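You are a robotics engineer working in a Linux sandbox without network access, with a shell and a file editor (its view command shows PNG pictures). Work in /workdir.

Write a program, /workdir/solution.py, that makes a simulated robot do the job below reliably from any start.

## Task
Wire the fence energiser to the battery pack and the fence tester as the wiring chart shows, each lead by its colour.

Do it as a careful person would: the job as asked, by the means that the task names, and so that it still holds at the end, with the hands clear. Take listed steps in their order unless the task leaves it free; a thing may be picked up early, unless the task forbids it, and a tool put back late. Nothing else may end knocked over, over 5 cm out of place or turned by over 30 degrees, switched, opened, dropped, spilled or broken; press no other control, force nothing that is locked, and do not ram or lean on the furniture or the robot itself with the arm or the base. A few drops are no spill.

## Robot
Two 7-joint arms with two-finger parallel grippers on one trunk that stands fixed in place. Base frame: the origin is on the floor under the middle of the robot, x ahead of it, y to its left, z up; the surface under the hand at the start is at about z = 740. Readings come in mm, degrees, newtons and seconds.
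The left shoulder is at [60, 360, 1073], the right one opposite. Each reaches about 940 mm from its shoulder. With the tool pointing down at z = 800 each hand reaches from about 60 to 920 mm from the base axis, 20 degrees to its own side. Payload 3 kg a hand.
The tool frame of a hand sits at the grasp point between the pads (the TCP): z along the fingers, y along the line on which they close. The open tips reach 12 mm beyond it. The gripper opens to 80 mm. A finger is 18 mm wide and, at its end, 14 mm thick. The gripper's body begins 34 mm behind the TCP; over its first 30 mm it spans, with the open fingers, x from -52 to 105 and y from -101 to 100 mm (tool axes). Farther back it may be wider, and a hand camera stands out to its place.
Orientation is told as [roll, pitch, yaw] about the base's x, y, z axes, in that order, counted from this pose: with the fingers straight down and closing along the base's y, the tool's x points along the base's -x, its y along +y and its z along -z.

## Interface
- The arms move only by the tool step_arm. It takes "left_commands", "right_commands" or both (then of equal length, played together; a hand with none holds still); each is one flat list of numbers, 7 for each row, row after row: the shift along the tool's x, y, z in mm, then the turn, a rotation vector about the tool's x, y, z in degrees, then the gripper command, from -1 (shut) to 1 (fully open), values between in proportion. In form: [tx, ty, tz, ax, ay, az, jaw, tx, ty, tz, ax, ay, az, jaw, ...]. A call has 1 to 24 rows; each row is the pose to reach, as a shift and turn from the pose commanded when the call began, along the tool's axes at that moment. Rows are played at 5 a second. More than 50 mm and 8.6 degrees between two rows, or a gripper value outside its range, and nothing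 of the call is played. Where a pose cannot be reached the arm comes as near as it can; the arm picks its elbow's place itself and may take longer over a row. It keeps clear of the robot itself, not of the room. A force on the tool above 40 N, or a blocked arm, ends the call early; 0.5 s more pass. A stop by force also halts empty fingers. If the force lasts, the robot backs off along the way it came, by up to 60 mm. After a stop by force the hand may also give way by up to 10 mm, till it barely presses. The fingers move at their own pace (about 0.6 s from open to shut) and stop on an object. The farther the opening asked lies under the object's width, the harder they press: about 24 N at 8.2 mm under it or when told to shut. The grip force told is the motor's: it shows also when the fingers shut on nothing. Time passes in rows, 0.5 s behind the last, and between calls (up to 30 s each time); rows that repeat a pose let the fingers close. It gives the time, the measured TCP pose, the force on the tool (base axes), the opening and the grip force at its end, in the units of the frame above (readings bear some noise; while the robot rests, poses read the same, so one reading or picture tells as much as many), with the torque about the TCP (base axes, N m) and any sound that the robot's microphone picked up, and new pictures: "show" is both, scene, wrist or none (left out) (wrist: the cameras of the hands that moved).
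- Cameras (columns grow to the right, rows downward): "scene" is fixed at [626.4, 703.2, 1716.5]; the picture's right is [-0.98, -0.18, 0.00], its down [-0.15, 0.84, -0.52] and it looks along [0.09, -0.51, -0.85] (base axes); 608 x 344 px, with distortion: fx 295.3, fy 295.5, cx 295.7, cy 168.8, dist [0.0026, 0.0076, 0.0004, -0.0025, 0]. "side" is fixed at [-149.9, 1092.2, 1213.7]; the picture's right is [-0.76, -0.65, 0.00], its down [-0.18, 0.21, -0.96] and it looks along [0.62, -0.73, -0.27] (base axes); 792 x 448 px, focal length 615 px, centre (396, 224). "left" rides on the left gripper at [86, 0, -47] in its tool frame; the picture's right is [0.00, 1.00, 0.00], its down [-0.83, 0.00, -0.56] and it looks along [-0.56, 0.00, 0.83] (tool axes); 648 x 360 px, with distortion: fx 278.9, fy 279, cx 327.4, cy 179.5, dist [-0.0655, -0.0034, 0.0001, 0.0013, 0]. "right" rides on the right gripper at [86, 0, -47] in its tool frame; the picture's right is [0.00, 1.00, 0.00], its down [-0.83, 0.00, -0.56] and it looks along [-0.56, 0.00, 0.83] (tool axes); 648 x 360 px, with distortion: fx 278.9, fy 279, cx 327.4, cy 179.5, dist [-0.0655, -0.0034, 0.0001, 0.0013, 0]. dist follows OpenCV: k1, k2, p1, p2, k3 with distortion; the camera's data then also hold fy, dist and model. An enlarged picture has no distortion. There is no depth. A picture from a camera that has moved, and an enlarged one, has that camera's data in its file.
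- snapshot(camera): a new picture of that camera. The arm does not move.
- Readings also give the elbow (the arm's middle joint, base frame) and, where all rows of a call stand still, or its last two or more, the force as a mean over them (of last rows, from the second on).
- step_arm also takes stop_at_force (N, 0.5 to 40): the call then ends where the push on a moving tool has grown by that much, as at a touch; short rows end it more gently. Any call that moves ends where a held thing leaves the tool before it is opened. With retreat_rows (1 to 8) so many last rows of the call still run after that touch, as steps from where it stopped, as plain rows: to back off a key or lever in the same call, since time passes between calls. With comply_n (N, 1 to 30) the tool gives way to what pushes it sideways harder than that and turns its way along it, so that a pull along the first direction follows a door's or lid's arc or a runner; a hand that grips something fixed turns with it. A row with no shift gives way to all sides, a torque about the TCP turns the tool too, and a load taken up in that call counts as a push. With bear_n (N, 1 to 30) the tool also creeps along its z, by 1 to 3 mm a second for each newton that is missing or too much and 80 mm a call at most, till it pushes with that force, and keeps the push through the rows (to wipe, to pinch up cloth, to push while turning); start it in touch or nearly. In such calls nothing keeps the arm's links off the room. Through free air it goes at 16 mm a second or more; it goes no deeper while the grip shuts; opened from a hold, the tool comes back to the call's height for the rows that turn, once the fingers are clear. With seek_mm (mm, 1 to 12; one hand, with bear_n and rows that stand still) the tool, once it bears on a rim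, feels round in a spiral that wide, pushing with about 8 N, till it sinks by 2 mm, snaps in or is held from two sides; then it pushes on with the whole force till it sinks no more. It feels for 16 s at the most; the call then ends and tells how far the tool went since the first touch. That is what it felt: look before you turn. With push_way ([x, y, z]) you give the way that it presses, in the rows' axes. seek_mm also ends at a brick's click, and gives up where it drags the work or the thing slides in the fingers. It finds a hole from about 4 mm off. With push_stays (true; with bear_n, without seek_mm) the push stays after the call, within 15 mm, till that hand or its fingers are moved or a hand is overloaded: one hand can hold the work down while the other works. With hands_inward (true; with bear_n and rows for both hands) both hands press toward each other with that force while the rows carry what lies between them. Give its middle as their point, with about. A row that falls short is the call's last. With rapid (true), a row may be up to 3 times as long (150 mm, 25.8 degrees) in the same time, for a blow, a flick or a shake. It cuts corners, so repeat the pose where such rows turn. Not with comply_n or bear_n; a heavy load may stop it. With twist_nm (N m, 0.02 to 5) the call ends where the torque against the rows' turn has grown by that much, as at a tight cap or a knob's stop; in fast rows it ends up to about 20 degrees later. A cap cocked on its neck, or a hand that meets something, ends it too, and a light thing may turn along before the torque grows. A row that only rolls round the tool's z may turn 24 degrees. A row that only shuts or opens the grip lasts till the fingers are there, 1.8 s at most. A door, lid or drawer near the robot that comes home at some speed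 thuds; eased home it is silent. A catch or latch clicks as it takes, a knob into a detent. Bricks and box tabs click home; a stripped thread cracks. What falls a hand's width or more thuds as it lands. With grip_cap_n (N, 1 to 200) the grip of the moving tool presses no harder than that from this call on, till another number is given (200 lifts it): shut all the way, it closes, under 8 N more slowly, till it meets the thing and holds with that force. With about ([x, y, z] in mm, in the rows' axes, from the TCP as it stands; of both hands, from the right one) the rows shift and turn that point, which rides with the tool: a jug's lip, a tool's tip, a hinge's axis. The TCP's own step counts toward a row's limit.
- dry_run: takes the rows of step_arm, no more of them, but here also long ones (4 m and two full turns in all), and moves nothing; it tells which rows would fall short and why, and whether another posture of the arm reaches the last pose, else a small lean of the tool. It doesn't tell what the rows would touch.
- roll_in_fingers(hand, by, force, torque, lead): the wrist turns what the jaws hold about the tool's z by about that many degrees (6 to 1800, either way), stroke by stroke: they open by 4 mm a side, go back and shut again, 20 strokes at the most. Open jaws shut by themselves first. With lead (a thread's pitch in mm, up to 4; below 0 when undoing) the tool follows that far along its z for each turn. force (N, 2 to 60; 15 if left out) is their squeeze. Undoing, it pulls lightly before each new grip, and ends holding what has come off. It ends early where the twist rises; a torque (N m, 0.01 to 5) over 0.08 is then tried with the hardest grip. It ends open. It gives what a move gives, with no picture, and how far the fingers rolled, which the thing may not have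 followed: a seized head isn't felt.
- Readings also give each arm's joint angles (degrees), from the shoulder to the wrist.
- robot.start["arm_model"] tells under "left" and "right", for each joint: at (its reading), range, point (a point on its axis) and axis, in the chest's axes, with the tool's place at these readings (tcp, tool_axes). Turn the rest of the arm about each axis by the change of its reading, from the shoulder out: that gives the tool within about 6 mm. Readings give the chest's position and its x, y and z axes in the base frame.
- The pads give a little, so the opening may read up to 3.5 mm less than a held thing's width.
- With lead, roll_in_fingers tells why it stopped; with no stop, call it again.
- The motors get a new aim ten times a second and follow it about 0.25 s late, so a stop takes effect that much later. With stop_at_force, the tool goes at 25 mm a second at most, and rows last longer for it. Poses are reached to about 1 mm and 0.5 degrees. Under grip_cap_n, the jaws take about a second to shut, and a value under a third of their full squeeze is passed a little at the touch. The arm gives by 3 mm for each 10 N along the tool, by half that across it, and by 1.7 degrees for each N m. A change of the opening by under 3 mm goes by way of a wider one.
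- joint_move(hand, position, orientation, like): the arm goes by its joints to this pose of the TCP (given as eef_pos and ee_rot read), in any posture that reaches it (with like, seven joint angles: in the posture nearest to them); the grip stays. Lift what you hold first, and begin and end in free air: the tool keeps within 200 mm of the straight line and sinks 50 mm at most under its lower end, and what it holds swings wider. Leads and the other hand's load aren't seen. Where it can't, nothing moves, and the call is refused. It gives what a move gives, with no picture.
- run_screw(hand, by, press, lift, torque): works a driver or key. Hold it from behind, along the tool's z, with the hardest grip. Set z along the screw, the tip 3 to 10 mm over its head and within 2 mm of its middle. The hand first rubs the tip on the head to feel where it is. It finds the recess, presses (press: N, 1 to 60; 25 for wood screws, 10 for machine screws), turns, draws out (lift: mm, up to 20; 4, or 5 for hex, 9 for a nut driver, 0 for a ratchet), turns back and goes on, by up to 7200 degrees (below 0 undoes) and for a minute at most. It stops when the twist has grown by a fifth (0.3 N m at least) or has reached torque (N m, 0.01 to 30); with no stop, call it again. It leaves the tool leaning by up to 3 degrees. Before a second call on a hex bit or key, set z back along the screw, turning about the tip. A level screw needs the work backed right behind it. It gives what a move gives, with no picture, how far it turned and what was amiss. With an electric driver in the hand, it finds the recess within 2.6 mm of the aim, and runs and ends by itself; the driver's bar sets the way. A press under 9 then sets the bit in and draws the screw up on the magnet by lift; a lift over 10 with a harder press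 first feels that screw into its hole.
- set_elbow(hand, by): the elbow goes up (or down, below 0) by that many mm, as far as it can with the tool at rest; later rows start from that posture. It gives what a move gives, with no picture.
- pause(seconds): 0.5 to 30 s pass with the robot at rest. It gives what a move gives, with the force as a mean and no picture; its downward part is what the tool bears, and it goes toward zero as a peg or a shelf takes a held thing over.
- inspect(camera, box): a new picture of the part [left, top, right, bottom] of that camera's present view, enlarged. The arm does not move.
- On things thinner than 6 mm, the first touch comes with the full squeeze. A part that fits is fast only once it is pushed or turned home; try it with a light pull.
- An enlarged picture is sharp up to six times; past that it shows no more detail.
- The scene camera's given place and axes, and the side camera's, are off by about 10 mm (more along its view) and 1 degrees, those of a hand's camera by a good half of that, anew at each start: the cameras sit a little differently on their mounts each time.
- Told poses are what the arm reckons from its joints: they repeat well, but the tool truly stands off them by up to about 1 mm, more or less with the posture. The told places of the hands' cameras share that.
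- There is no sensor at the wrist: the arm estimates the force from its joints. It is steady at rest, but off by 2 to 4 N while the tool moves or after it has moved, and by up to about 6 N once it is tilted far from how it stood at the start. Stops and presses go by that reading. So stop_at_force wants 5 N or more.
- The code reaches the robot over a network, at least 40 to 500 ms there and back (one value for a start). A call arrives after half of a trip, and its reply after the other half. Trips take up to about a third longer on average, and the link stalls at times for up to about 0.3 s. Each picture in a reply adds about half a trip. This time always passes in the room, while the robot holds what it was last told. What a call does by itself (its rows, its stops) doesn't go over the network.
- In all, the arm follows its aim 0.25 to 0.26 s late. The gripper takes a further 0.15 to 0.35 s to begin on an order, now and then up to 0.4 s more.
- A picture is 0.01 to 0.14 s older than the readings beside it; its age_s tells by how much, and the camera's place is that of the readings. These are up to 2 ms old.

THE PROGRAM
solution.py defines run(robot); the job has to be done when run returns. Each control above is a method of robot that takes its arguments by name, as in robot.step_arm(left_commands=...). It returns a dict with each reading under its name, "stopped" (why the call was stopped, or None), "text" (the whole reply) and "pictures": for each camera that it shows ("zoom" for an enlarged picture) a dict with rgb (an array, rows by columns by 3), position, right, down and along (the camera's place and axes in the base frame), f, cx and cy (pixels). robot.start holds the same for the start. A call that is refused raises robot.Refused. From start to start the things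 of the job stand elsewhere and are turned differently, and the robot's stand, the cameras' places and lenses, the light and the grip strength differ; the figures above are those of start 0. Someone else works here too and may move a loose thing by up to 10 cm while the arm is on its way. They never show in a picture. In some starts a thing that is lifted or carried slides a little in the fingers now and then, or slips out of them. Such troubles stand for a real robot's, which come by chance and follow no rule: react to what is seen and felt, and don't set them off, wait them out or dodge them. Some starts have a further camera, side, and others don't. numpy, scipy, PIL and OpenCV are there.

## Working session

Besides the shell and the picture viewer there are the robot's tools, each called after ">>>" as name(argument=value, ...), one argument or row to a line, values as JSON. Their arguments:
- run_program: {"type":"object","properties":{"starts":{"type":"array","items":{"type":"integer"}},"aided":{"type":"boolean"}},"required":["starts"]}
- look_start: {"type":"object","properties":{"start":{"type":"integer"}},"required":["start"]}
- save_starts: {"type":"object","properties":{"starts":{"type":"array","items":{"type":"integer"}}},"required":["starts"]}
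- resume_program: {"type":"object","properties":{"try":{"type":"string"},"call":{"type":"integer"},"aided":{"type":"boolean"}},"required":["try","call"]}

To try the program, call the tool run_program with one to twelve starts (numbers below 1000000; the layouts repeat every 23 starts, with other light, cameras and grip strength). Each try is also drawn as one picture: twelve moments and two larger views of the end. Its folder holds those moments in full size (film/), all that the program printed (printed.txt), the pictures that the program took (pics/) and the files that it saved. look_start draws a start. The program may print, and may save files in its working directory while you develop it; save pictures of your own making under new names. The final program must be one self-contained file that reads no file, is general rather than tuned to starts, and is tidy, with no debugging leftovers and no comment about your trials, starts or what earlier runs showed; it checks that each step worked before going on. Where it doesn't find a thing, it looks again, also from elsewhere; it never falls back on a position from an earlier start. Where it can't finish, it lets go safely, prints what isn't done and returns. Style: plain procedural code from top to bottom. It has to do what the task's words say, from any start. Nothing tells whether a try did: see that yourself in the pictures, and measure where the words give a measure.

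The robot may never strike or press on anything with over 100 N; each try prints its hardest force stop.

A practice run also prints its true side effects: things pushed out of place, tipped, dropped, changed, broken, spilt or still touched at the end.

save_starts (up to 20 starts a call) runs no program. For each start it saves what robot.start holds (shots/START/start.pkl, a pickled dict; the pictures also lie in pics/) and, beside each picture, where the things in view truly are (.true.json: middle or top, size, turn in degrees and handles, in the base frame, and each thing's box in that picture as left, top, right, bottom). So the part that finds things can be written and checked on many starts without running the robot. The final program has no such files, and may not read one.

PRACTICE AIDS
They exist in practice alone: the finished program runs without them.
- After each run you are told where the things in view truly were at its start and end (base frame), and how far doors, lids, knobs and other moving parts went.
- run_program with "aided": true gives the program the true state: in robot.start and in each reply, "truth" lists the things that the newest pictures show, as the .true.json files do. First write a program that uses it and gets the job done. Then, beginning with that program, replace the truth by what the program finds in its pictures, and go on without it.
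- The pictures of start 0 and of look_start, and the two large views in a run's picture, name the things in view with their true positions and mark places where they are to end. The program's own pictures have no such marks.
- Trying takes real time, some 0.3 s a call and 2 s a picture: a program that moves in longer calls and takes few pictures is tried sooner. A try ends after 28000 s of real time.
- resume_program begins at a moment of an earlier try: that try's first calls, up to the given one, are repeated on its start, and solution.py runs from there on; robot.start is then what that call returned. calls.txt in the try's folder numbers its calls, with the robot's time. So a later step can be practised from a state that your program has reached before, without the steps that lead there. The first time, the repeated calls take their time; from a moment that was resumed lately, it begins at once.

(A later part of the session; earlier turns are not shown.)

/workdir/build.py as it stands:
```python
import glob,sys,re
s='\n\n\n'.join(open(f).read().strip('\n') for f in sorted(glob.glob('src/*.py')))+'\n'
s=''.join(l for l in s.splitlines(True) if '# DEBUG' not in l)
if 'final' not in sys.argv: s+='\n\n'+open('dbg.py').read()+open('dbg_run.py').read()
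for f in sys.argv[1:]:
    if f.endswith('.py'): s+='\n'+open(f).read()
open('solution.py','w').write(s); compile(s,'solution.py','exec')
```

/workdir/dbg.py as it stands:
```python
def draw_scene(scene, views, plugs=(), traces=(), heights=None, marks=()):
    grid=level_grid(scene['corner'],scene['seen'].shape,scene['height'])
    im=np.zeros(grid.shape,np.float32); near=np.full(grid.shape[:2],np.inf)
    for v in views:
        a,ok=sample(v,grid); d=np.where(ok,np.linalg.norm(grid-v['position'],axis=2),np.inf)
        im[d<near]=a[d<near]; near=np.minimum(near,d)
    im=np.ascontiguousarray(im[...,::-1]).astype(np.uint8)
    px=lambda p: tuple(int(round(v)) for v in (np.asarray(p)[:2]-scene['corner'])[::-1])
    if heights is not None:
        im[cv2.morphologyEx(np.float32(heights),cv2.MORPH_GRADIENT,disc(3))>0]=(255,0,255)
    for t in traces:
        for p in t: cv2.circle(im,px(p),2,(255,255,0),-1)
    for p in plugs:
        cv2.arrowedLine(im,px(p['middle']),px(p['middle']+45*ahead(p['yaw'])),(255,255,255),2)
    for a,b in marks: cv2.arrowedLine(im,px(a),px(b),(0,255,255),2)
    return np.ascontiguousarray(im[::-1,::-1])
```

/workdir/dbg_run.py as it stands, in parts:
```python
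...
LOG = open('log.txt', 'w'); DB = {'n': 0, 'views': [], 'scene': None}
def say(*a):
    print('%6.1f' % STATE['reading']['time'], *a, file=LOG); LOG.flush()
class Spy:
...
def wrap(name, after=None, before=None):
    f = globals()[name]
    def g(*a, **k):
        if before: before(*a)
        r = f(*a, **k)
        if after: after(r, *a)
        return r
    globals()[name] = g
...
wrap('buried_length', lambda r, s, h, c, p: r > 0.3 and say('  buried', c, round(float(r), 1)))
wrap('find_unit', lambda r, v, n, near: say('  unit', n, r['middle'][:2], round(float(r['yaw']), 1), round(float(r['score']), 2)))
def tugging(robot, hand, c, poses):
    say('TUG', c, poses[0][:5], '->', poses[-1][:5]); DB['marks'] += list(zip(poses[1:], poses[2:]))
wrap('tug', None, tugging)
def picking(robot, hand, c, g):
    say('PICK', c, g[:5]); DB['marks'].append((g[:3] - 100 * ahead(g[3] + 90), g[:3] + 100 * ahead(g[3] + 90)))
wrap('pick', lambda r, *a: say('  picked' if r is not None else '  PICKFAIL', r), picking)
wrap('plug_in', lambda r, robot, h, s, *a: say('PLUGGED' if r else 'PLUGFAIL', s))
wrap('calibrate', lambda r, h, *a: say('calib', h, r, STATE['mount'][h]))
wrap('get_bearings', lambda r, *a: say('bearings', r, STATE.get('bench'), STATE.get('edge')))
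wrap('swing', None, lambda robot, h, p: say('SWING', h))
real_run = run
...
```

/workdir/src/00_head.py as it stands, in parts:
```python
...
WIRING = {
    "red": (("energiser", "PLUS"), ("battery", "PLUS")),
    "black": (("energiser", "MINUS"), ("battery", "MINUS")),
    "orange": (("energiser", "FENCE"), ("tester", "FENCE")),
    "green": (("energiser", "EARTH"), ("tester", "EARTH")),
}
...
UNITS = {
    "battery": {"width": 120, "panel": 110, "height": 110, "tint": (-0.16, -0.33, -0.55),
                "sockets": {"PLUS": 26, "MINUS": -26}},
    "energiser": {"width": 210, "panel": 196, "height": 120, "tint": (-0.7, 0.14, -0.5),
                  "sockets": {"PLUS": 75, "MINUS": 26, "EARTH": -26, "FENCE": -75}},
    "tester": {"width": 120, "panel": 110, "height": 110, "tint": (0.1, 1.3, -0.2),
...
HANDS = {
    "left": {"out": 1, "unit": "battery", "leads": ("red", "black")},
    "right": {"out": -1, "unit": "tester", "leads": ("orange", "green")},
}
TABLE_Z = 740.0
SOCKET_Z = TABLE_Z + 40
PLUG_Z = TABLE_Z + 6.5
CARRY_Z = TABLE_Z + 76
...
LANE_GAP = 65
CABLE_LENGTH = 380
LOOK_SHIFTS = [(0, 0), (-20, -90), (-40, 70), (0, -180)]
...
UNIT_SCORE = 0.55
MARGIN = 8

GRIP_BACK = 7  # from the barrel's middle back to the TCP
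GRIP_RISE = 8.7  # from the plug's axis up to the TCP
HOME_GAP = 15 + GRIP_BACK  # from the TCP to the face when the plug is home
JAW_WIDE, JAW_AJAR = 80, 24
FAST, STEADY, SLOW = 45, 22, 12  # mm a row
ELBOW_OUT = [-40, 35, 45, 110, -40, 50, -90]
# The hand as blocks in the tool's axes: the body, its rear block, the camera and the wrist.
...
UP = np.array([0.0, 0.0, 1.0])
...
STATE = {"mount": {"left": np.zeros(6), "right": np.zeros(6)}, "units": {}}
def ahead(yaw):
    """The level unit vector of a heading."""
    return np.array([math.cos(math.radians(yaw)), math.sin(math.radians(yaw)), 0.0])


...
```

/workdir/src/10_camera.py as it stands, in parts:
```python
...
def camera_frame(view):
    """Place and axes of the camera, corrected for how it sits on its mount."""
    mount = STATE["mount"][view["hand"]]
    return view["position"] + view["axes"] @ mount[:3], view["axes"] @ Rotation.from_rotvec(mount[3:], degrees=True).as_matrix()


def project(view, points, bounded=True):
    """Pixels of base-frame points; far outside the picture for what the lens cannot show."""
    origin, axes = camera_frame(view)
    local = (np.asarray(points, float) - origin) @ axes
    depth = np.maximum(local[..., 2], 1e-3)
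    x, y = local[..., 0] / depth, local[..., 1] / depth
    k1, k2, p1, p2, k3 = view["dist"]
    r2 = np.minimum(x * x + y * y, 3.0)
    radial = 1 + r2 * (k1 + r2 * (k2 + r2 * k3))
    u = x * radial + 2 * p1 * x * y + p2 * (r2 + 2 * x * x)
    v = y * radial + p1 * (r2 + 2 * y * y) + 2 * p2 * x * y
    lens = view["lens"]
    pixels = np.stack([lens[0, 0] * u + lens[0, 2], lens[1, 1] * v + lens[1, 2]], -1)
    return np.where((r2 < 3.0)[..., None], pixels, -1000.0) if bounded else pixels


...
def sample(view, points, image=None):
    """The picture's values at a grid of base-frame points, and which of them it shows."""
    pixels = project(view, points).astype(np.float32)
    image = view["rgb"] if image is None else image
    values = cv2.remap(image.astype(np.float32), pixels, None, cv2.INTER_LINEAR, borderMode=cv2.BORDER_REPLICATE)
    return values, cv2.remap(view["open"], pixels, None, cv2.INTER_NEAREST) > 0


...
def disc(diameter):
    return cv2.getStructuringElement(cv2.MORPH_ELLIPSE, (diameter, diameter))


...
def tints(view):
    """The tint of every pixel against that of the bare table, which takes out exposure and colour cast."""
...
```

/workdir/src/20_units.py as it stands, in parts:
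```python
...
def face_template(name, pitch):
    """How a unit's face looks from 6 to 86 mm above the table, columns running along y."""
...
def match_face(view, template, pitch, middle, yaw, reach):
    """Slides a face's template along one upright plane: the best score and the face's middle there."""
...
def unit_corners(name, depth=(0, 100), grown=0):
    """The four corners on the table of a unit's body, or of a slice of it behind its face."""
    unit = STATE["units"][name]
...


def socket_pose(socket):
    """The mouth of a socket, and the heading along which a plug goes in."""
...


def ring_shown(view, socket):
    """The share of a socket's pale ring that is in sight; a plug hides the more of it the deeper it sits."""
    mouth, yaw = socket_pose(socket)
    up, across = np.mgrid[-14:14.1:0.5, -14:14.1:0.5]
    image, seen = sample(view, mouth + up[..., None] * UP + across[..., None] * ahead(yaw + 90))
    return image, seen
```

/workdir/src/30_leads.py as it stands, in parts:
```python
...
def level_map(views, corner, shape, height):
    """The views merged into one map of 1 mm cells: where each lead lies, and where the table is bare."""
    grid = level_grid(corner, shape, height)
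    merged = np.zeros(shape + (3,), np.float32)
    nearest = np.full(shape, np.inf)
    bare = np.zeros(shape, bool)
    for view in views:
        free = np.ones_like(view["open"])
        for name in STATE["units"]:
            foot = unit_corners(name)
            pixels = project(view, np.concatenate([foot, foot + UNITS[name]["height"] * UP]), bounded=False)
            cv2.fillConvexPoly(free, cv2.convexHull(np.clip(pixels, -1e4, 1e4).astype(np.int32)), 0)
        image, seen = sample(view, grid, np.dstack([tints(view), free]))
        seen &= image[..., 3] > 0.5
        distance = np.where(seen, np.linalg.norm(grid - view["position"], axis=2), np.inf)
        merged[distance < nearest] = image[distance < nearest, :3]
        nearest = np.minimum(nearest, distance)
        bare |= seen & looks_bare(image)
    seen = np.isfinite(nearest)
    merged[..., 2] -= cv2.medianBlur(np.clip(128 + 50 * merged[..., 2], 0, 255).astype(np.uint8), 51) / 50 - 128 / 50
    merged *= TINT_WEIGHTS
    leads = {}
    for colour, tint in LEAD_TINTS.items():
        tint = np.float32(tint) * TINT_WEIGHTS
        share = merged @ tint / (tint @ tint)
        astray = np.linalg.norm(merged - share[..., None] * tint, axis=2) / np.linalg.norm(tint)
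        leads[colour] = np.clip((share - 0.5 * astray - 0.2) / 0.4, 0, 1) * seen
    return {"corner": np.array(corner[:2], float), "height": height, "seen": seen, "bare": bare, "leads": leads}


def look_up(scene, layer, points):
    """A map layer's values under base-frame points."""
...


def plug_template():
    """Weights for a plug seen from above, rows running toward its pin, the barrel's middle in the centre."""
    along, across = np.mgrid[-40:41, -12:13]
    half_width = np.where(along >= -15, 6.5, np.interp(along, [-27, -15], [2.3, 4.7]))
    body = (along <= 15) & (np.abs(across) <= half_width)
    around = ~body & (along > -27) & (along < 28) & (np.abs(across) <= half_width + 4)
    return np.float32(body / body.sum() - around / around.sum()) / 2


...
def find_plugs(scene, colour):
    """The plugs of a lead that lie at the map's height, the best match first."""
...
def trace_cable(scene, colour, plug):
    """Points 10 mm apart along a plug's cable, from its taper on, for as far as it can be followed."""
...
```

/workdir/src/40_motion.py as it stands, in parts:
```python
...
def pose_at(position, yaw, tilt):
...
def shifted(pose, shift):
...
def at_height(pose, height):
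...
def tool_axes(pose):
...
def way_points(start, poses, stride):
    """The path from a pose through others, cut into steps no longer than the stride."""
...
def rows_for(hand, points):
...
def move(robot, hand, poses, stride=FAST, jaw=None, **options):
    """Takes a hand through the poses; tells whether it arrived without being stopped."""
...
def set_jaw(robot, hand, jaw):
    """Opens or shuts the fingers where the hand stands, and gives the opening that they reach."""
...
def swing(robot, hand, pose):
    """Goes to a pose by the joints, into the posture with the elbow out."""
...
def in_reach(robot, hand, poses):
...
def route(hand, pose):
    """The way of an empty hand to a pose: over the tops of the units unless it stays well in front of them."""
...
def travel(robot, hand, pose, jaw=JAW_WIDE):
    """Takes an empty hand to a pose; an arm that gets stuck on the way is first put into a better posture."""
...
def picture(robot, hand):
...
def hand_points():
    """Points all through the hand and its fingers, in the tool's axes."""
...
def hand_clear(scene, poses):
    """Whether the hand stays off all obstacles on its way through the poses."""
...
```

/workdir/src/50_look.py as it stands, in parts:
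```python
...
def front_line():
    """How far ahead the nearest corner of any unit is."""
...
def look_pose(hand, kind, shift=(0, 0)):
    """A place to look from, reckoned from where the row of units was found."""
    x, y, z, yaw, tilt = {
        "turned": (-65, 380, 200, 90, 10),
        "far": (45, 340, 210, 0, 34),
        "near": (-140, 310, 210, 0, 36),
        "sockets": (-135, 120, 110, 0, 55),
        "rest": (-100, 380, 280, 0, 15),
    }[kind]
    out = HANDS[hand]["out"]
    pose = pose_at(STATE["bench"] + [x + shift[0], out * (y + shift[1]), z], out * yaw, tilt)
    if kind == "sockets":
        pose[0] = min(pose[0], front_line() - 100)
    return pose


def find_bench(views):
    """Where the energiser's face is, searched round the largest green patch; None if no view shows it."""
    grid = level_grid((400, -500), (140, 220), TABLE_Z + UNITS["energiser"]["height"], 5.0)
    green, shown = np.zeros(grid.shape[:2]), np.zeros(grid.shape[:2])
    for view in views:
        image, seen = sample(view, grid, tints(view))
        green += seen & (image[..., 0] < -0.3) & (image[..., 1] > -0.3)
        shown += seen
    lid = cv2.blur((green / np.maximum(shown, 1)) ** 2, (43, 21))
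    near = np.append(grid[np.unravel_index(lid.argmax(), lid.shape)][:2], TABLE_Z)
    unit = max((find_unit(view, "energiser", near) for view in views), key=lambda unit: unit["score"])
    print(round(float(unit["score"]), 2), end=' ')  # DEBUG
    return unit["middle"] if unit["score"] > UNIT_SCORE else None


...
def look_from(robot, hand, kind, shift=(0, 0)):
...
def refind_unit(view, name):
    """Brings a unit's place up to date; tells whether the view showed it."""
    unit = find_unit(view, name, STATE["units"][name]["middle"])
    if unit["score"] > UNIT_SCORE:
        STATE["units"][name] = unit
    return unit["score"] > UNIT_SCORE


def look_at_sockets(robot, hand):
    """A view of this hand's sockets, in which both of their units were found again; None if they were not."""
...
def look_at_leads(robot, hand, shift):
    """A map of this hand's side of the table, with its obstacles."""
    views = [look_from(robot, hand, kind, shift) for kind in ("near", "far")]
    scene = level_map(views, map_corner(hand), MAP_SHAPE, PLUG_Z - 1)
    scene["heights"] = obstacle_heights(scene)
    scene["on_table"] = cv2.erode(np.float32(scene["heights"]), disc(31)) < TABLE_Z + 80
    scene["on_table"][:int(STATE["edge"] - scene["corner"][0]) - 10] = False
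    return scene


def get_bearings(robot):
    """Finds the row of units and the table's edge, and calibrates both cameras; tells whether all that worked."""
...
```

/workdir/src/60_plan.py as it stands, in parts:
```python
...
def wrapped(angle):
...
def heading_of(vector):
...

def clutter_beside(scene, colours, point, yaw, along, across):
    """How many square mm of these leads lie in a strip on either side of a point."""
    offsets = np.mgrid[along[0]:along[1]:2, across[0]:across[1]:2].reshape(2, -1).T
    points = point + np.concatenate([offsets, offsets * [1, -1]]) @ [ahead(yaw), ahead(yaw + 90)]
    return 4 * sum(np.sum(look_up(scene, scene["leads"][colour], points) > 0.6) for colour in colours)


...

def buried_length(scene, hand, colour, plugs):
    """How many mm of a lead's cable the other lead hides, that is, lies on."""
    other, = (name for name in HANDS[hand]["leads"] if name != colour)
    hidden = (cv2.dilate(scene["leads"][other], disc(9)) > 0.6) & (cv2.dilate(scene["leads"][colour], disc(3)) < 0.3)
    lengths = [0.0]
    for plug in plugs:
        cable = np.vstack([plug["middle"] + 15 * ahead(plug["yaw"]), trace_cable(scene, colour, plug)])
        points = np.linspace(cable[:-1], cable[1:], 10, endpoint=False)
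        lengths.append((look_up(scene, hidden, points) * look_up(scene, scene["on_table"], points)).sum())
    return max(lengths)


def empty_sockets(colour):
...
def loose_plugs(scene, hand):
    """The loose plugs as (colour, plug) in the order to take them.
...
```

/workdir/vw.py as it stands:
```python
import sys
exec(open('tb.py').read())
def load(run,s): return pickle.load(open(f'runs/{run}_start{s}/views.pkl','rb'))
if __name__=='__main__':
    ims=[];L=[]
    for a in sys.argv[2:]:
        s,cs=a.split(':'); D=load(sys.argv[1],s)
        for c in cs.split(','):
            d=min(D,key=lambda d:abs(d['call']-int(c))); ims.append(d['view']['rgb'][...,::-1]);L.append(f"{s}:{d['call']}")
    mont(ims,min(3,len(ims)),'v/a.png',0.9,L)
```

View /workdir/v/a.png

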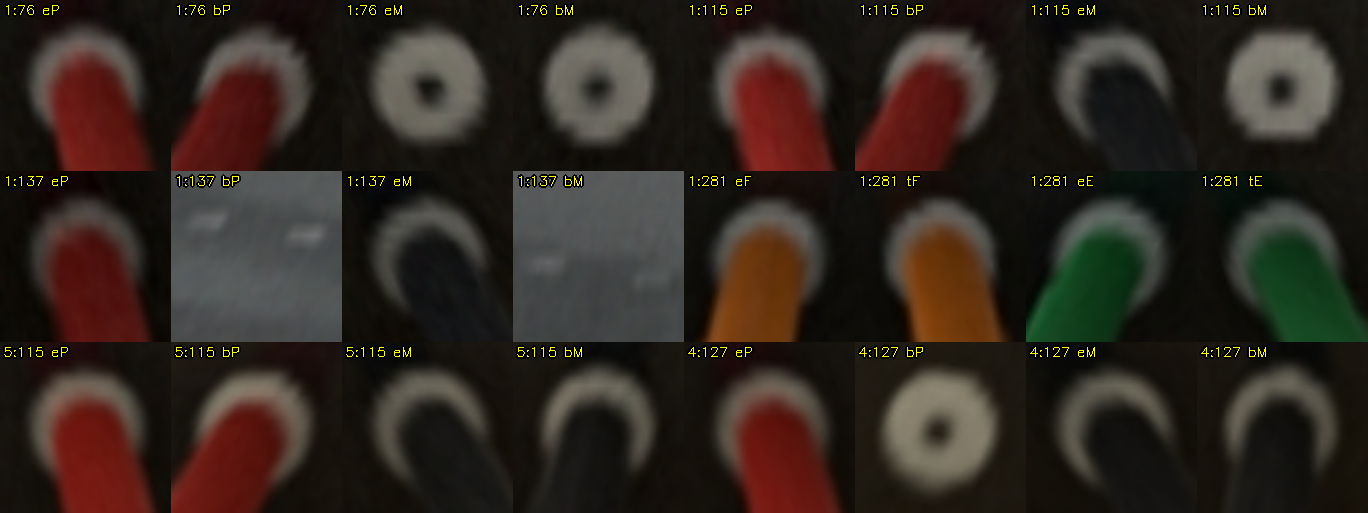

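```bash
cd /workdir && python - <<'EOF'
import re
def sub(f,a,b):
    s=open(f).read(); assert a in s,(f,a); open(f,'w').write(s.replace(a,b))
def func(f,name,new):
    s=open(f).read(); m=re.search(r'^def %s\(.*?(?=^def |\Z)'%name,s,re.S|re.M); assert m,name
    open(f,'w').write(s[:m.start()]+(new.strip('\n')+'\n\n\n' if new else '')+s[m.end():])
open('ed.py','w').write('''import re
def sub(f,a,b):
    s=open(f).read(); assert a in s,(f,a); open(f,'w').write(s.replace(a,b))
def func(f,name,new):
    s=open(f).read(); m=re.search(r'^def %s\\(.*?(?=^def |\\Z)'%name,s,re.S|re.M); assert m,name
    open(f,'w').write(s[:m.start()]+(new.strip('\\n')+'\\n\\n\\n' if new else '')+s[m.end():])
H,C,U,L,M,K,P,A=['src/'+n+'.py' for n in '00_head 10_camera 20_units 30_leads 40_motion 50_look 60_plan 70_act'.split()]
''')
from ed import *
sub(C,"def project(view, points, bounded=True):","def project(view, points):"); sub(C," if bounded else pixels","")
func(U,'find_unit','''
def find_unit(view, name, near, yaw=0.0):
    """The foot of a unit's face and its heading, searched up to 12 cm round a place."""
    def best(fits):
        return max(fits, key=lambda fit: fit[0])

    coarse, fine = face_template(name, 4), face_template(name, 1)
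    fits = [match_face(view, coarse, 4, near + [shift, 0, 0], yaw + turn, 32) for shift in range(-120, 121, 3) for turn in range(-24, 25, 3)]
    score, middle, yaw = best(match_face(view, fine, 1, *start, 6) for start in (best(fits)[1:], (near, yaw)))
    for step in (1.5, 0.8, 0.4):
        score, middle, yaw = best(match_face(view, fine, 1, middle + step * shift * ahead(yaw), yaw + step * turn, 6)
                                  for shift in range(-2, 3) for turn in range(-2, 3))
    return {"middle": middle, "yaw": yaw, "score": score}
''')
func(U,'ring_shown','''
def seating_gap(view, socket):
    """How far a plug stands out from home, told by how much of the socket's pale ring shows behind its barrel."""
    mouth, yaw = socket_pose(socket)
    sight = mouth - camera_frame(view)[0]
    slide = sight / (sight @ ahead(yaw)) - ahead(yaw)
    way = slide / np.linalg.norm(slide)
    along, across = np.mgrid[-13:12:0.25, -2:2.1:0.5]
    image, _ = sample(view, mouth + along[..., None] * way + across[..., None] * np.cross(way, ahead(yaw)))
    pale = image.min(2).mean(1)
    shown = 0.25 * np.sum(pale > (pale[:36].max() + pale.min()) / 2)
    return (shown - RING_MARGIN) / np.linalg.norm(slide)
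''')
sub(H,"MARGIN = 8\n","MARGIN = 8\nRING_MARGIN = 4.3\n")
sub(L,'''        free = np.ones_like(view["open"])
        for name in STATE["units"]:
            foot = unit_corners(name)
            pixels = project(view, np.concatenate([foot, foot + UNITS[name]["height"] * UP]), bounded=False)
            cv2.fillConvexPoly(free, cv2.convexHull(np.clip(pixels, -1e4, 1e4).astype(np.int32)), 0)
        image, seen = sample(view, grid, np.dstack([tints(view), free]))
        seen &= image[..., 3] > 0.5
        distance = np.where(seen, np.linalg.norm(grid - view["position"], axis=2), np.inf)
        merged[distance < nearest] = image[distance < nearest, :3]
''','''        origin = camera_frame(view)[0]
        hidden = np.zeros(shape, np.uint8)
        for name in STATE["units"]:
            foot = unit_corners(name)
            stretch = (origin[2] - height) / max(origin[2] - TABLE_Z - UNITS[name]["height"], 10)
            outline = np.concatenate([foot, origin + stretch * (foot - origin)])[:, :2] - corner[:2]
            cv2.fillConvexPoly(hidden, cv2.convexHull(np.int32(outline[:, ::-1])), 1)
        image, seen = sample(view, grid, tints(view))
        seen &= hidden == 0
        distance = np.where(seen, np.linalg.norm(grid - origin, axis=2), np.inf)
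        merged[distance < nearest] = image[distance < nearest]
''')
sub(L,'''def plug_template():''','''def strip(scene, layer, point, yaw, along, across):
    """A map layer's values on a 1 mm raster laid at a point, rows along the heading and columns to its left."""
    offsets = np.moveaxis(np.mgrid[along[0]:along[1] + 1, across[0]:across[1] + 1], 0, -1)
    return look_up(scene, layer, point + offsets @ [ahead(yaw), ahead(yaw + 90)])


def plug_template():''')
sub(K,'''        "far": (45, 340, 210, 0, 34),
        "near": (-140, 310, 210, 0, 36),''','''        "far": (40, 320, 215, 20, 32),
        "near": (-150, 290, 250, 20, 35),''')
sub(K,'''"rest": (-100, 380, 280, 0, 15),''','''"rest": (-130, 380, 280, 25, 25),''')
sub(K,'''pose[0] = min(pose[0], front_line() - 100)''','''pose[0] = min(pose[0], front_line() - 115 + shift[0])''')
sub(K,'''STATE["units"][name]["middle"])
''','''STATE["units"][name]["middle"], STATE["units"][name]["yaw"])
''')
sub(K,'''    views = [look_from(robot, hand, kind, shift) for kind in ("near", "far")]
''','''    views = [look_from(robot, hand, "near", shift)]
    swing(robot, hand, look_pose(hand, "near", shift))
    views.append(look_from(robot, hand, "far", shift))
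''')
sub(H,"ELBOW_OUT = [-40, 35, 45, 110, -40, 50, -90]","ELBOW_OUT = [-50, 30, 50, 120, -70, 45, -100]")
s=open(P).read()
i=s.index('def clutter_beside'); j=s.index('def buried_length')
s=s[:i]+'''def other_lead(hand, colour):
    return next(name for name in HANDS[hand]["leads"] if name != colour)


def fingers_fit(scene, hand, colour, point, yaw, half_width):
    """Whether no cable or plug, other than the piece to be gripped, lies where the fingers come down."""
    own, other = (strip(scene, scene["leads"][name], point, yaw, (-10, 11), (-28, 28)) > 0.6 for name in (colour, other_lead(hand, colour)))
    return other.sum() + own[:, np.abs(np.arange(-28, 29)) > half_width].sum() < 20


def misses_at(grip):
    return sum(np.linalg.norm(grip[:2] - missed[:2]) < 12 for missed in STATE["missed"])


def grip_pose(plug, skew, tilt):
    position = plug["middle"] * [1, 1, 0] - GRIP_BACK * ahead(plug["yaw"]) + (PLUG_Z + GRIP_RISE) * UP
    return pose_at(position, plug["yaw"] + skew, tilt)


def way_to_lane(grip):
    """The poses that take a gripped plug up and round into the lane in front of the units."""
    lifted = at_height(grip, CARRY_Z)
    drawn = shifted(lifted, [min(front_line() - LANE_GAP - grip[0], 0), 0, 0])
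    return [lifted, drawn, pose_at([front_line() - LANE_GAP, *drawn[1:3]], 0, grip[4])]


def plug_grips(scene, hand, plug):
    """The poses in which the hand fits round a plug and can carry it off; skewed fingers turn the plug as they shut."""
    out = HANDS[hand]["out"]
    for skew, tilt in itertools.product((0, -12, 12, -24, 24), (35, 42)):
        grip = grip_pose(plug, out * skew, tilt)
        if -30 < out * grip[3] < 115 and grip[0] > STATE["edge"] - 5 and hand_clear(scene, [grip, *way_to_lane(grip)]):
            yield grip


def plan_pick(robot, scene, hand, colour, plug):
    """A pose in which to take a plug as it lies, or None."""
    if fingers_fit(scene, hand, colour, grip_pose(plug, 0, 0)[:3], plug["yaw"], 10):
        for grip in plug_grips(scene, hand, plug):
            if misses_at(grip) < 2 and in_reach(robot, hand, route(hand, grip) + way_to_lane(grip)):
                return grip
    return None


def pinch_pose(scene, hand, point, tangent, lift):
    """A pose in which the hand fits round a lead at a point, its fingertips this far above the table; or None."""
    out = HANDS[hand]["out"]
    yaw = out * ((out * tangent + 35) % 180 - 35)
    for tilt, skew in ((0, 0), (-15, 0), (15, 0), (30, 0), (0, 20), (0, -20), (30, 20), (30, -20)):
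        height = TABLE_Z + lift + 12 * math.cos(math.radians(tilt)) + 9 * abs(math.sin(math.radians(tilt)))
        grip = pose_at(point * [1, 1, 0] + height * UP, yaw + skew, tilt)
        if point[0] > STATE["edge"] + 5 and not misses_at(grip) and hand_clear(scene, [grip]):
            return grip
    return None


def carries(hand, plug, grip):
    """Ways to set down elsewhere a plug that is held at or close behind its barrel, each with where it then lies."""
    out, unit = HANDS[hand]["out"], STATE["units"][HANDS[hand]["unit"]]
    turn = out * np.clip(out * (grip[3] - plug["yaw"]), -25, 140) - grip[3]
    offset = Rotation.from_euler("z", turn, degrees=True).apply((grip[:3] - plug["middle"]) * [1, 1, 0])
    lifted = shifted(grip, 20 * UP)
    for x, aside in itertools.product(STATE["edge"] + np.arange(75, 170, 15), range(20, 330, 20)):
        middle = np.array([x, unit["middle"][1] + out * aside, lifted[2]])
        goal = pose_at(middle + offset, grip[3] + turn, grip[4])
        yield {"middle": middle, "yaw": plug["yaw"] + turn}, [lifted, shifted(lifted, [min(goal[0] - grip[0], 0), 0, 0]), goal]


def drags(hand, plug, grip):
    """Ways to draw a cable along the table, each with where the plug that trails behind it then lies."""
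    lifted = shifted(grip, 14 * UP)
    first_rope = (plug["middle"] - grip[:3]) * [1, 1, 0]
    length = np.linalg.norm(first_rope)
    for x, left in itertools.product(STATE["edge"] + np.arange(-70, 200, 20), range(-180, 181, 30)):
        poses = [lifted, shifted(lifted, [min(max(x, front_line() - 115) - grip[0], 0), 0, 0]), shifted(lifted, [x - grip[0], left, 0])]
        middle = plug["middle"]
        for pose in way_points(lifted, poses[1:], 15):
            rope = (middle - pose[:3]) * [1, 1, 0]
            if np.linalg.norm(rope) < length - 10:
                break
            middle = middle - rope * max(0, 1 - length / np.linalg.norm(rope))
        else:
            yield {"middle": middle, "yaw": wrapped(plug["yaw"] + heading_of(rope) - heading_of(first_rope))}, poses


def cable_allows(colour, pose, spare):
    """Whether the hand can go there with this much cable between it and the lead's end that is plugged in."""
    mouths = [socket_pose(socket)[0] for socket in WIRING[colour] if socket in STATE["plugged"]]
    return all(pose[0] > STATE["edge"] + 10 and np.linalg.norm(pose[:3] - mouth) < 0.8 * spare for mouth in mouths)


def place_cost(scene, hand, staying, plug):
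    """How poor a place this is to pick a plug up from."""
    unit = STATE["units"][HANDS[hand]["unit"]]
    clutter = sum(min(60, np.sum(strip(scene, staying, plug["middle"], plug["yaw"], (-reach - 10, reach), (-reach, reach)) > 0.6)) for reach in (32, 48))
    off_lane = abs(plug["middle"][0] - (unit["middle"][0] - 55))
    before_sockets = max(0, 75 - HANDS[hand]["out"] * (plug["middle"] - unit["middle"])[1])
    return clutter + off_lane + 0.4 * before_sockets + abs(plug["yaw"])


def plan_shift(robot, scene, hand, colour, plug):
    """A grip on a lead and a way to move it, so that its plug comes to lie where it can be picked up; or None."""
    cable = trace_cable(scene, colour, plug)
    plans = []
    for step in [0, *range(1, min(len(cable) - 1, 26), 2)]:
        if step == 0:
            grip = pinch_pose(scene, hand, plug["middle"], plug["yaw"], 4.0)
        else:
            tangent = heading_of(cable[step + 1] - cable[step - 1])
            fits = fingers_fit(scene, hand, colour, cable[step], tangent, 7)
            grip = pinch_pose(scene, hand, cable[step], tangent, 0.4) if fits else None
        if grip is None:
            continue
        moving = np.vstack([plug["middle"] + 25 * ahead(plug["yaw"]), cable[:step + 14 if step < 14 else None]])
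        staying = cv2.polylines(scene["leads"][colour].copy(), [np.int32(moving[:, 1::-1] - scene["corner"][::-1])], False, 0, 20)
        staying = np.maximum(staying, scene["leads"][other_lead(hand, colour)])
        awkward = 20 + 5 * step if step <= 5 else 5 * abs(step - 19)
        for moved, poses in (carries if step <= 5 else drags)(hand, plug, grip):
            distance = np.linalg.norm((moved["middle"] - plug["middle"])[:2])
            if distance > 20 and moved["middle"][0] > STATE["edge"] + 70 and cable_allows(colour, poses[-1], CABLE_LENGTH - 10 * step):
                plans.append((place_cost(scene, hand, staying, moved) + 0.2 * distance + awkward, moved, [grip, *poses]))
    refused = set()
    for _, moved, poses in sorted(plans, key=lambda plan: plan[0]):
        if tuple(poses[0]) not in refused and hand_clear(scene, poses) and hand_clear(scene, [grip_pose(moved, 0, 42)]):
            if in_reach(robot, hand, route(hand, poses[0]) + poses[1:]):
                print('predicted', moved, file=LOG)  # DEBUG
                return poses
            refused.add(tuple(poses[0]))
    return None


'''+s[j:]
s=s.replace('''    other, = (name for name in HANDS[hand]["leads"] if name != colour)
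    hidden = (cv2.dilate(scene["leads"][other], disc(9))''','''    hidden = (cv2.dilate(scene["leads"][other_lead(hand, colour)], disc(9))''')
open(P,'w').write(s)
EOF
cat > src/70_act.py <<'EOF'
# ---------------------------------------------------------------- handling the leads

def let_go(robot, hand):
    """Opens the fingers a little and lifts them off whatever they held."""
    set_jaw(robot, hand, JAW_AJAR)
    pose = STATE["aim"][hand]
    move(robot, hand, [shifted(pose, 45 * UP - 0.3 * max(pose[4], 0) * ahead(pose[3]))], STEADY)


def hover_over(robot, hand, grip):
    """Brings the open fingers just above a grip and maps what lies below; None if something was in the way."""
    hover = shifted(grip, 45 * UP)
    if not (travel(robot, hand, at_height(grip, TABLE_Z + 150), JAW_AJAR + 12) and move(robot, hand, [hover], stop_at_force=12)):
        return None
    return level_map([picture(robot, hand)], grip[:2] - 100, (200, 200), PLUG_Z)


def close_on(robot, hand, grip, opening, widths):
    """Lowers the fingers to a grip and shuts them; tells whether they hold something of the expected width."""
    move(robot, hand, [shifted(grip, 25 * UP), grip], jaw=opening, stop_at_force=8)
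    return STATE["aim"][hand][2] < grip[2] + 2 and widths[0] < set_jaw(robot, hand, 0) < widths[1]


def shift_lead(robot, hand, colour, poses):
    """Pinches a lead at the first pose, moves it through the others and lets go; tells whether that worked."""
    grip = poses[0]
    scene = hover_over(robot, hand, grip)
    if scene is None:
        return False
    section = strip(scene, scene["leads"][colour], grip[:3], grip[3], (-3, 3), (-11, 11)).mean(0)
    if section.sum() < 2:
        return False
    grip = shifted(grip, np.average(np.arange(-11, 12), weights=section) * ahead(grip[3] + 90))
    held = close_on(robot, hand, grip, section.sum() + 16, BARREL_WIDTHS if section.sum() > 8 else CABLE_WIDTHS)
    moved = held and move(robot, hand, poses[1:], SLOW)
    if held:
        move(robot, hand, [at_height(STATE["aim"][hand], grip[2] + 5)], stop_at_force=8)
    let_go(robot, hand)
    return moved


def pick(robot, hand, colour, plug, grip):
    """Takes a plug by its barrel, after a close look at it; gives the pose of the grip, or None."""
    scene = hover_over(robot, hand, grip)
    if scene is None:
        return None
    skew = grip[3] - plug["yaw"]
    for seen in find_plugs(scene, colour):
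        better = grip_pose(seen, skew, grip[4])
        if np.abs(better - grip).max() < 10:
            if close_on(robot, hand, better, JAW_AJAR + 0.4 * abs(skew), BARREL_WIDTHS):
                return better
            let_go(robot, hand)
            break
    return None


def lay_down(robot, hand, grip):
    """Takes the held plug back the way it came and lowers it to the table."""
    way = way_to_lane(grip)[::-1]
    here = STATE["aim"][hand]
    move(robot, hand, [at_height(here, CARRY_Z), shifted(way[0], [0, here[1] - way[0][1], 0]), *way], STEADY)
    move(robot, hand, [at_height(STATE["aim"][hand], grip[2] + 2)], stop_at_force=8)


def plug_in_fingers(view, hand, colour):
    """How far the held barrel reaches ahead of the TCP, and how far to its left it shows; None if it is not seen."""
    pose = measured_pose(hand)
    scene = level_map([view], pose[:2] - 60, (120, 120), pose[2] - GRIP_RISE)
    front = strip(scene, scene["leads"][colour], pose[:3], pose[3], (15, 36), (-11, 11))
    rows = np.argmin(np.append(front.sum(1) > 9, False))
    if rows < 2:
        return None
    return 14.5 + rows, np.average(np.arange(-11, 12), weights=front[rows - 2:rows].sum(0))


def before_socket(socket, gap, tilt):
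    """The pose that holds a plug in line with a socket, this far short of home."""
    mouth, yaw = socket_pose(socket)
    return pose_at(mouth - (HOME_GAP + gap) * ahead(yaw) + GRIP_RISE * UP, yaw, tilt)


def press(robot, hand, home, **options):
    """Presses the held plug along its axis; gives whether it snapped, and how far short of home it stopped."""
    pose = STATE["aim"][hand]
    way = tool_axes(pose).T @ ahead(home[3])
    STATE["reading"] = robot.step_arm(**rows_for(hand, [pose] * 8), push_way=way.tolist(), **options)
    STATE["aim"][hand] = measured_pose(hand)
    return "snap" in str(STATE["reading"].get("heard")), (home - STATE["aim"][hand])[:3] @ ahead(home[3])


def push_home(robot, hand, home, seek):
    """Pushes the held plug home, feeling for the hole if the pin meets the rim; tells whether the pin went in."""
    snapped, short = press(robot, hand, home, bear_n=15)
    if not snapped and not -4 < short < PIN_IN:
        snapped, short = press(robot, hand, home, bear_n=16, seek_mm=seek)
    if not snapped and short < PIN_IN:
        snapped, short = press(robot, hand, home, bear_n=24, comply_n=4)
    return snapped or short < PIN_IN


def plug_in(robot, hand, colour, socket, grip):
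    """Carries the held plug to a socket and pushes it in; tells whether it went in."""
    tilt = grip[4]
    way = way_to_lane(grip)
    for seek in (5, 9):
        lookout = at_height(before_socket(socket, LANE_GAP - HOME_GAP, tilt + 16), CARRY_Z)
        if not move(robot, hand, [*way, shifted(lookout, [min(front_line() - LANE_GAP - lookout[0], 0), 0, 0])], STEADY):
            return False
        way = []
        view = picture(robot, hand)
        held = plug_in_fingers(view, hand, colour)
        if held is None or not refind_unit(view, socket[0]):
            return False
        home = before_socket(socket, held[0] - HOME_GAP, tilt)
        home = shifted(home, -held[1] * ahead(home[3] + 90))
        poised = shifted(home, -21 * ahead(home[3]))
        if move(robot, hand, [shifted(poised, 12 * UP - 8 * ahead(home[3])), poised], STEADY, stop_at_force=10):
            if push_home(robot, hand, home, seek):
                return True
        move(robot, hand, [shifted(STATE["aim"][hand], -20 * ahead(home[3]))], SLOW)
    return False


def connect(robot, hand, colour, plug, grip):
    """Takes a plug to its lead's next empty socket, or lays it down again if it will not go in; tells which."""
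    grip = pick(robot, hand, colour, plug, grip)
    if grip is None:
        return False
    socket = empty_sockets(colour)[0]
    if plug_in(robot, hand, colour, socket, grip):
        STATE["plugged"].add(socket)
    elif STATE["reading"][hand + "_width"] > 1:
        lay_down(robot, hand, grip)
    let_go(robot, hand)
    return socket in STATE["plugged"]


def cable_leaves(view, colour, socket):
    """Whether a lead's cable comes straight out of a socket."""
    mouth, yaw = socket_pose(socket)
    scene = level_map([view], mouth[:2] - [130, 60], (130, 120), SOCKET_Z)
    return strip(scene, scene["leads"][colour], mouth, yaw, (-66, -46), (-8, 8)).max(1).mean() > 0.5


def check_sockets(robot, hand):
    """Looks at this hand's sockets: a plug that stands out is pushed home again, one that is gone is struck off."""
    for pushes_left in (2, 1, 0):
        view = look_at_sockets(robot, hand)
        if view is None:
            return
        proud = []
        for colour in HANDS[hand]["leads"]:
            for socket in STATE["plugged"].intersection(WIRING[colour]):
                gap = seating_gap(view, socket)
                if gap < 1.3:
                    STATE["seated"].add(socket)
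                    continue
                STATE["seated"].discard(socket)
                if cable_leaves(view, colour, socket):
                    proud.append((socket, min(gap, 9)))
                else:
                    STATE["plugged"].remove(socket)
        if not (proud and pushes_left):
            return
        for socket, gap in proud:
            grip = before_socket(socket, gap + 1, 38)
            if move(robot, hand, [shifted(grip, 60 * UP)], STEADY, JAW_AJAR + 4) and close_on(robot, hand, grip, JAW_AJAR + 4, BARREL_WIDTHS):
                press(robot, hand, grip, bear_n=22, comply_n=4)
            let_go(robot, hand)


def take_step(robot, scene, hand):
    """Connects one plug, or moves one to where it can be picked up; tells whether there was anything to try."""
    for colour, plug in loose_plugs(scene, hand):
        grip = plan_pick(robot, scene, hand, colour, plug)
        if grip is not None:
            if not connect(robot, hand, colour, plug, grip):
                STATE["missed"].append(grip)
            return True
        poses = plan_shift(robot, scene, hand, colour, plug)
        if poses is not None:
            shift_lead(robot, hand, colour, poses)
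            STATE["missed"].append(poses[0])
            return True
    return False


def wire_side(robot, hand):
    """Works step by step, with a new look before each, until this hand's leads are in or nothing more can be done."""
    idle = 0
    check_sockets(robot, hand)
    for _ in range(14):
        if idle == len(LOOK_SHIFTS) or not any(empty_sockets(colour) for colour in HANDS[hand]["leads"]):
            break
        scene = look_at_leads(robot, hand, LOOK_SHIFTS[idle])
        idle = 0 if take_step(robot, scene, hand) else idle + 1
        check_sockets(robot, hand)
    travel(robot, hand, look_pose(hand, "rest"))


def run(robot):
    STATE.update(reading=robot.start, units={}, plugged=set(), seated=set(), missed=[], hand_points=hand_points())
    STATE.update(mount={hand: np.zeros(6) for hand in HANDS}, jaw={hand: JAW_WIDE for hand in HANDS})
    STATE.update(aim={hand: measured_pose(hand) for hand in HANDS})
    if get_bearings(robot):
        for hand in HANDS:
            wire_side(robot, hand)
    for colour, sockets in WIRING.items():
        for name, label in sorted(set(sockets) - STATE["seated"]):
            print(f"Not done: the {colour} lead is not home in the {name}'s {label} socket.")
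EOF
python - <<'EOF'
from ed import *
sub('build.py',"s=''.join(l","if 'final' in sys.argv: s=''.join(l")
sub(K,'''    print(round(float(unit["score"]), 2), end=' ')  # DEBUG\n''','')
f='dbg_run.py'
sub(f,"wrap('tug', None, tugging)","wrap('shift_lead', lambda r,*a: r or say('  TUGFAIL'), tugging)")
sub(f,"def picking(robot, hand, c, g):\n    say('PICK', c, g[:5])","def picking(robot, hand, c, p, g):\n    say('PICK', c, g[:5], 'skew', g[3]-p['yaw'])")
sub(f,"lambda r, robot, h, s, *a: say('PLUGGED'","lambda r, robot, h, c, s, *a: say('PLUGGED'")
sub(f,"lambda r, v, n, near:","lambda r, v, n, *a:")
sub(f,"wrap('swing', None, lambda robot, h, p: say('SWING', h))","""wrap('seating_gap', lambda r, v, s: say('  gap' if r < 1.0 else '  GAP', s, round(float(r), 1)))
def inhand(r, v, h, c):
    p = measured_pose(h); t = [t for t in DB.get('truth') or [] if t['name'] == c + ' plug' and np.linalg.norm(t['centre'] - p[:3]) < 40]
    say('  held', np.array(r), [((np.array(t['centre']) - p[:3]), t.get('yaw'), t.get('tilt')) for t in t])
wrap('plug_in_fingers', inhand)
wrap('press', lambda r, *a: say('  press', r[0], round(float(r[1]), 1)))""")
EOF
python build.py; python - <<'EOF'
from vw import *
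N={'battery':'battery pack','energiser':'fence energiser','tester':'fence tester'}
for s in (1,22,4):
    for d in load('010',s):
        STATE.update(d['state']); v=d['view']; h=v['hand']
        if 'plug_in' in d['by']:
            n=min(STATE['units'],key=lambda n:abs(STATE['units'][n]['middle'][1]-v['tool'][0][1])); u=STATE['units'][n]
            t0=time.time(); r=find_unit(v,n,u['middle']+[31,40,0],u['yaw']+5)
            measured_pose=lambda h: np.r_[v['tool'][0],STATE['aim'][h][3:]]
            print(s,d['call'],n[0],(r['middle']-u['middle'])[:2].round(1),round(r['yaw']-u['yaw'],1),round(float(r['score']),2),[np.round(x,1) for x in [plug_in_fingers(v,h,c) for c in HANDS[h]['leads']] if x],end=' | ')
        if 'look_at_sockets' in d['by'] and d['call'] in (115,137,127,281):
            print([refind_unit(v,n) for n in ('energiser',HANDS[h]['unit'])],[(round(seating_gap(v,so),1).item(),bool(cable_leaves(v,c,so))) for c in HANDS[h]['leads'] for so in WIRING[c]])
print(time.time()-t0)
EOF
```

```text
Traceback (most recent call last):
  File "<stdin>", line 10, in <module>
  File "<string>", line 875, in plug_in_fingers
  File "<string>", line 438, in measured_pose
KeyError: 'reading'
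```

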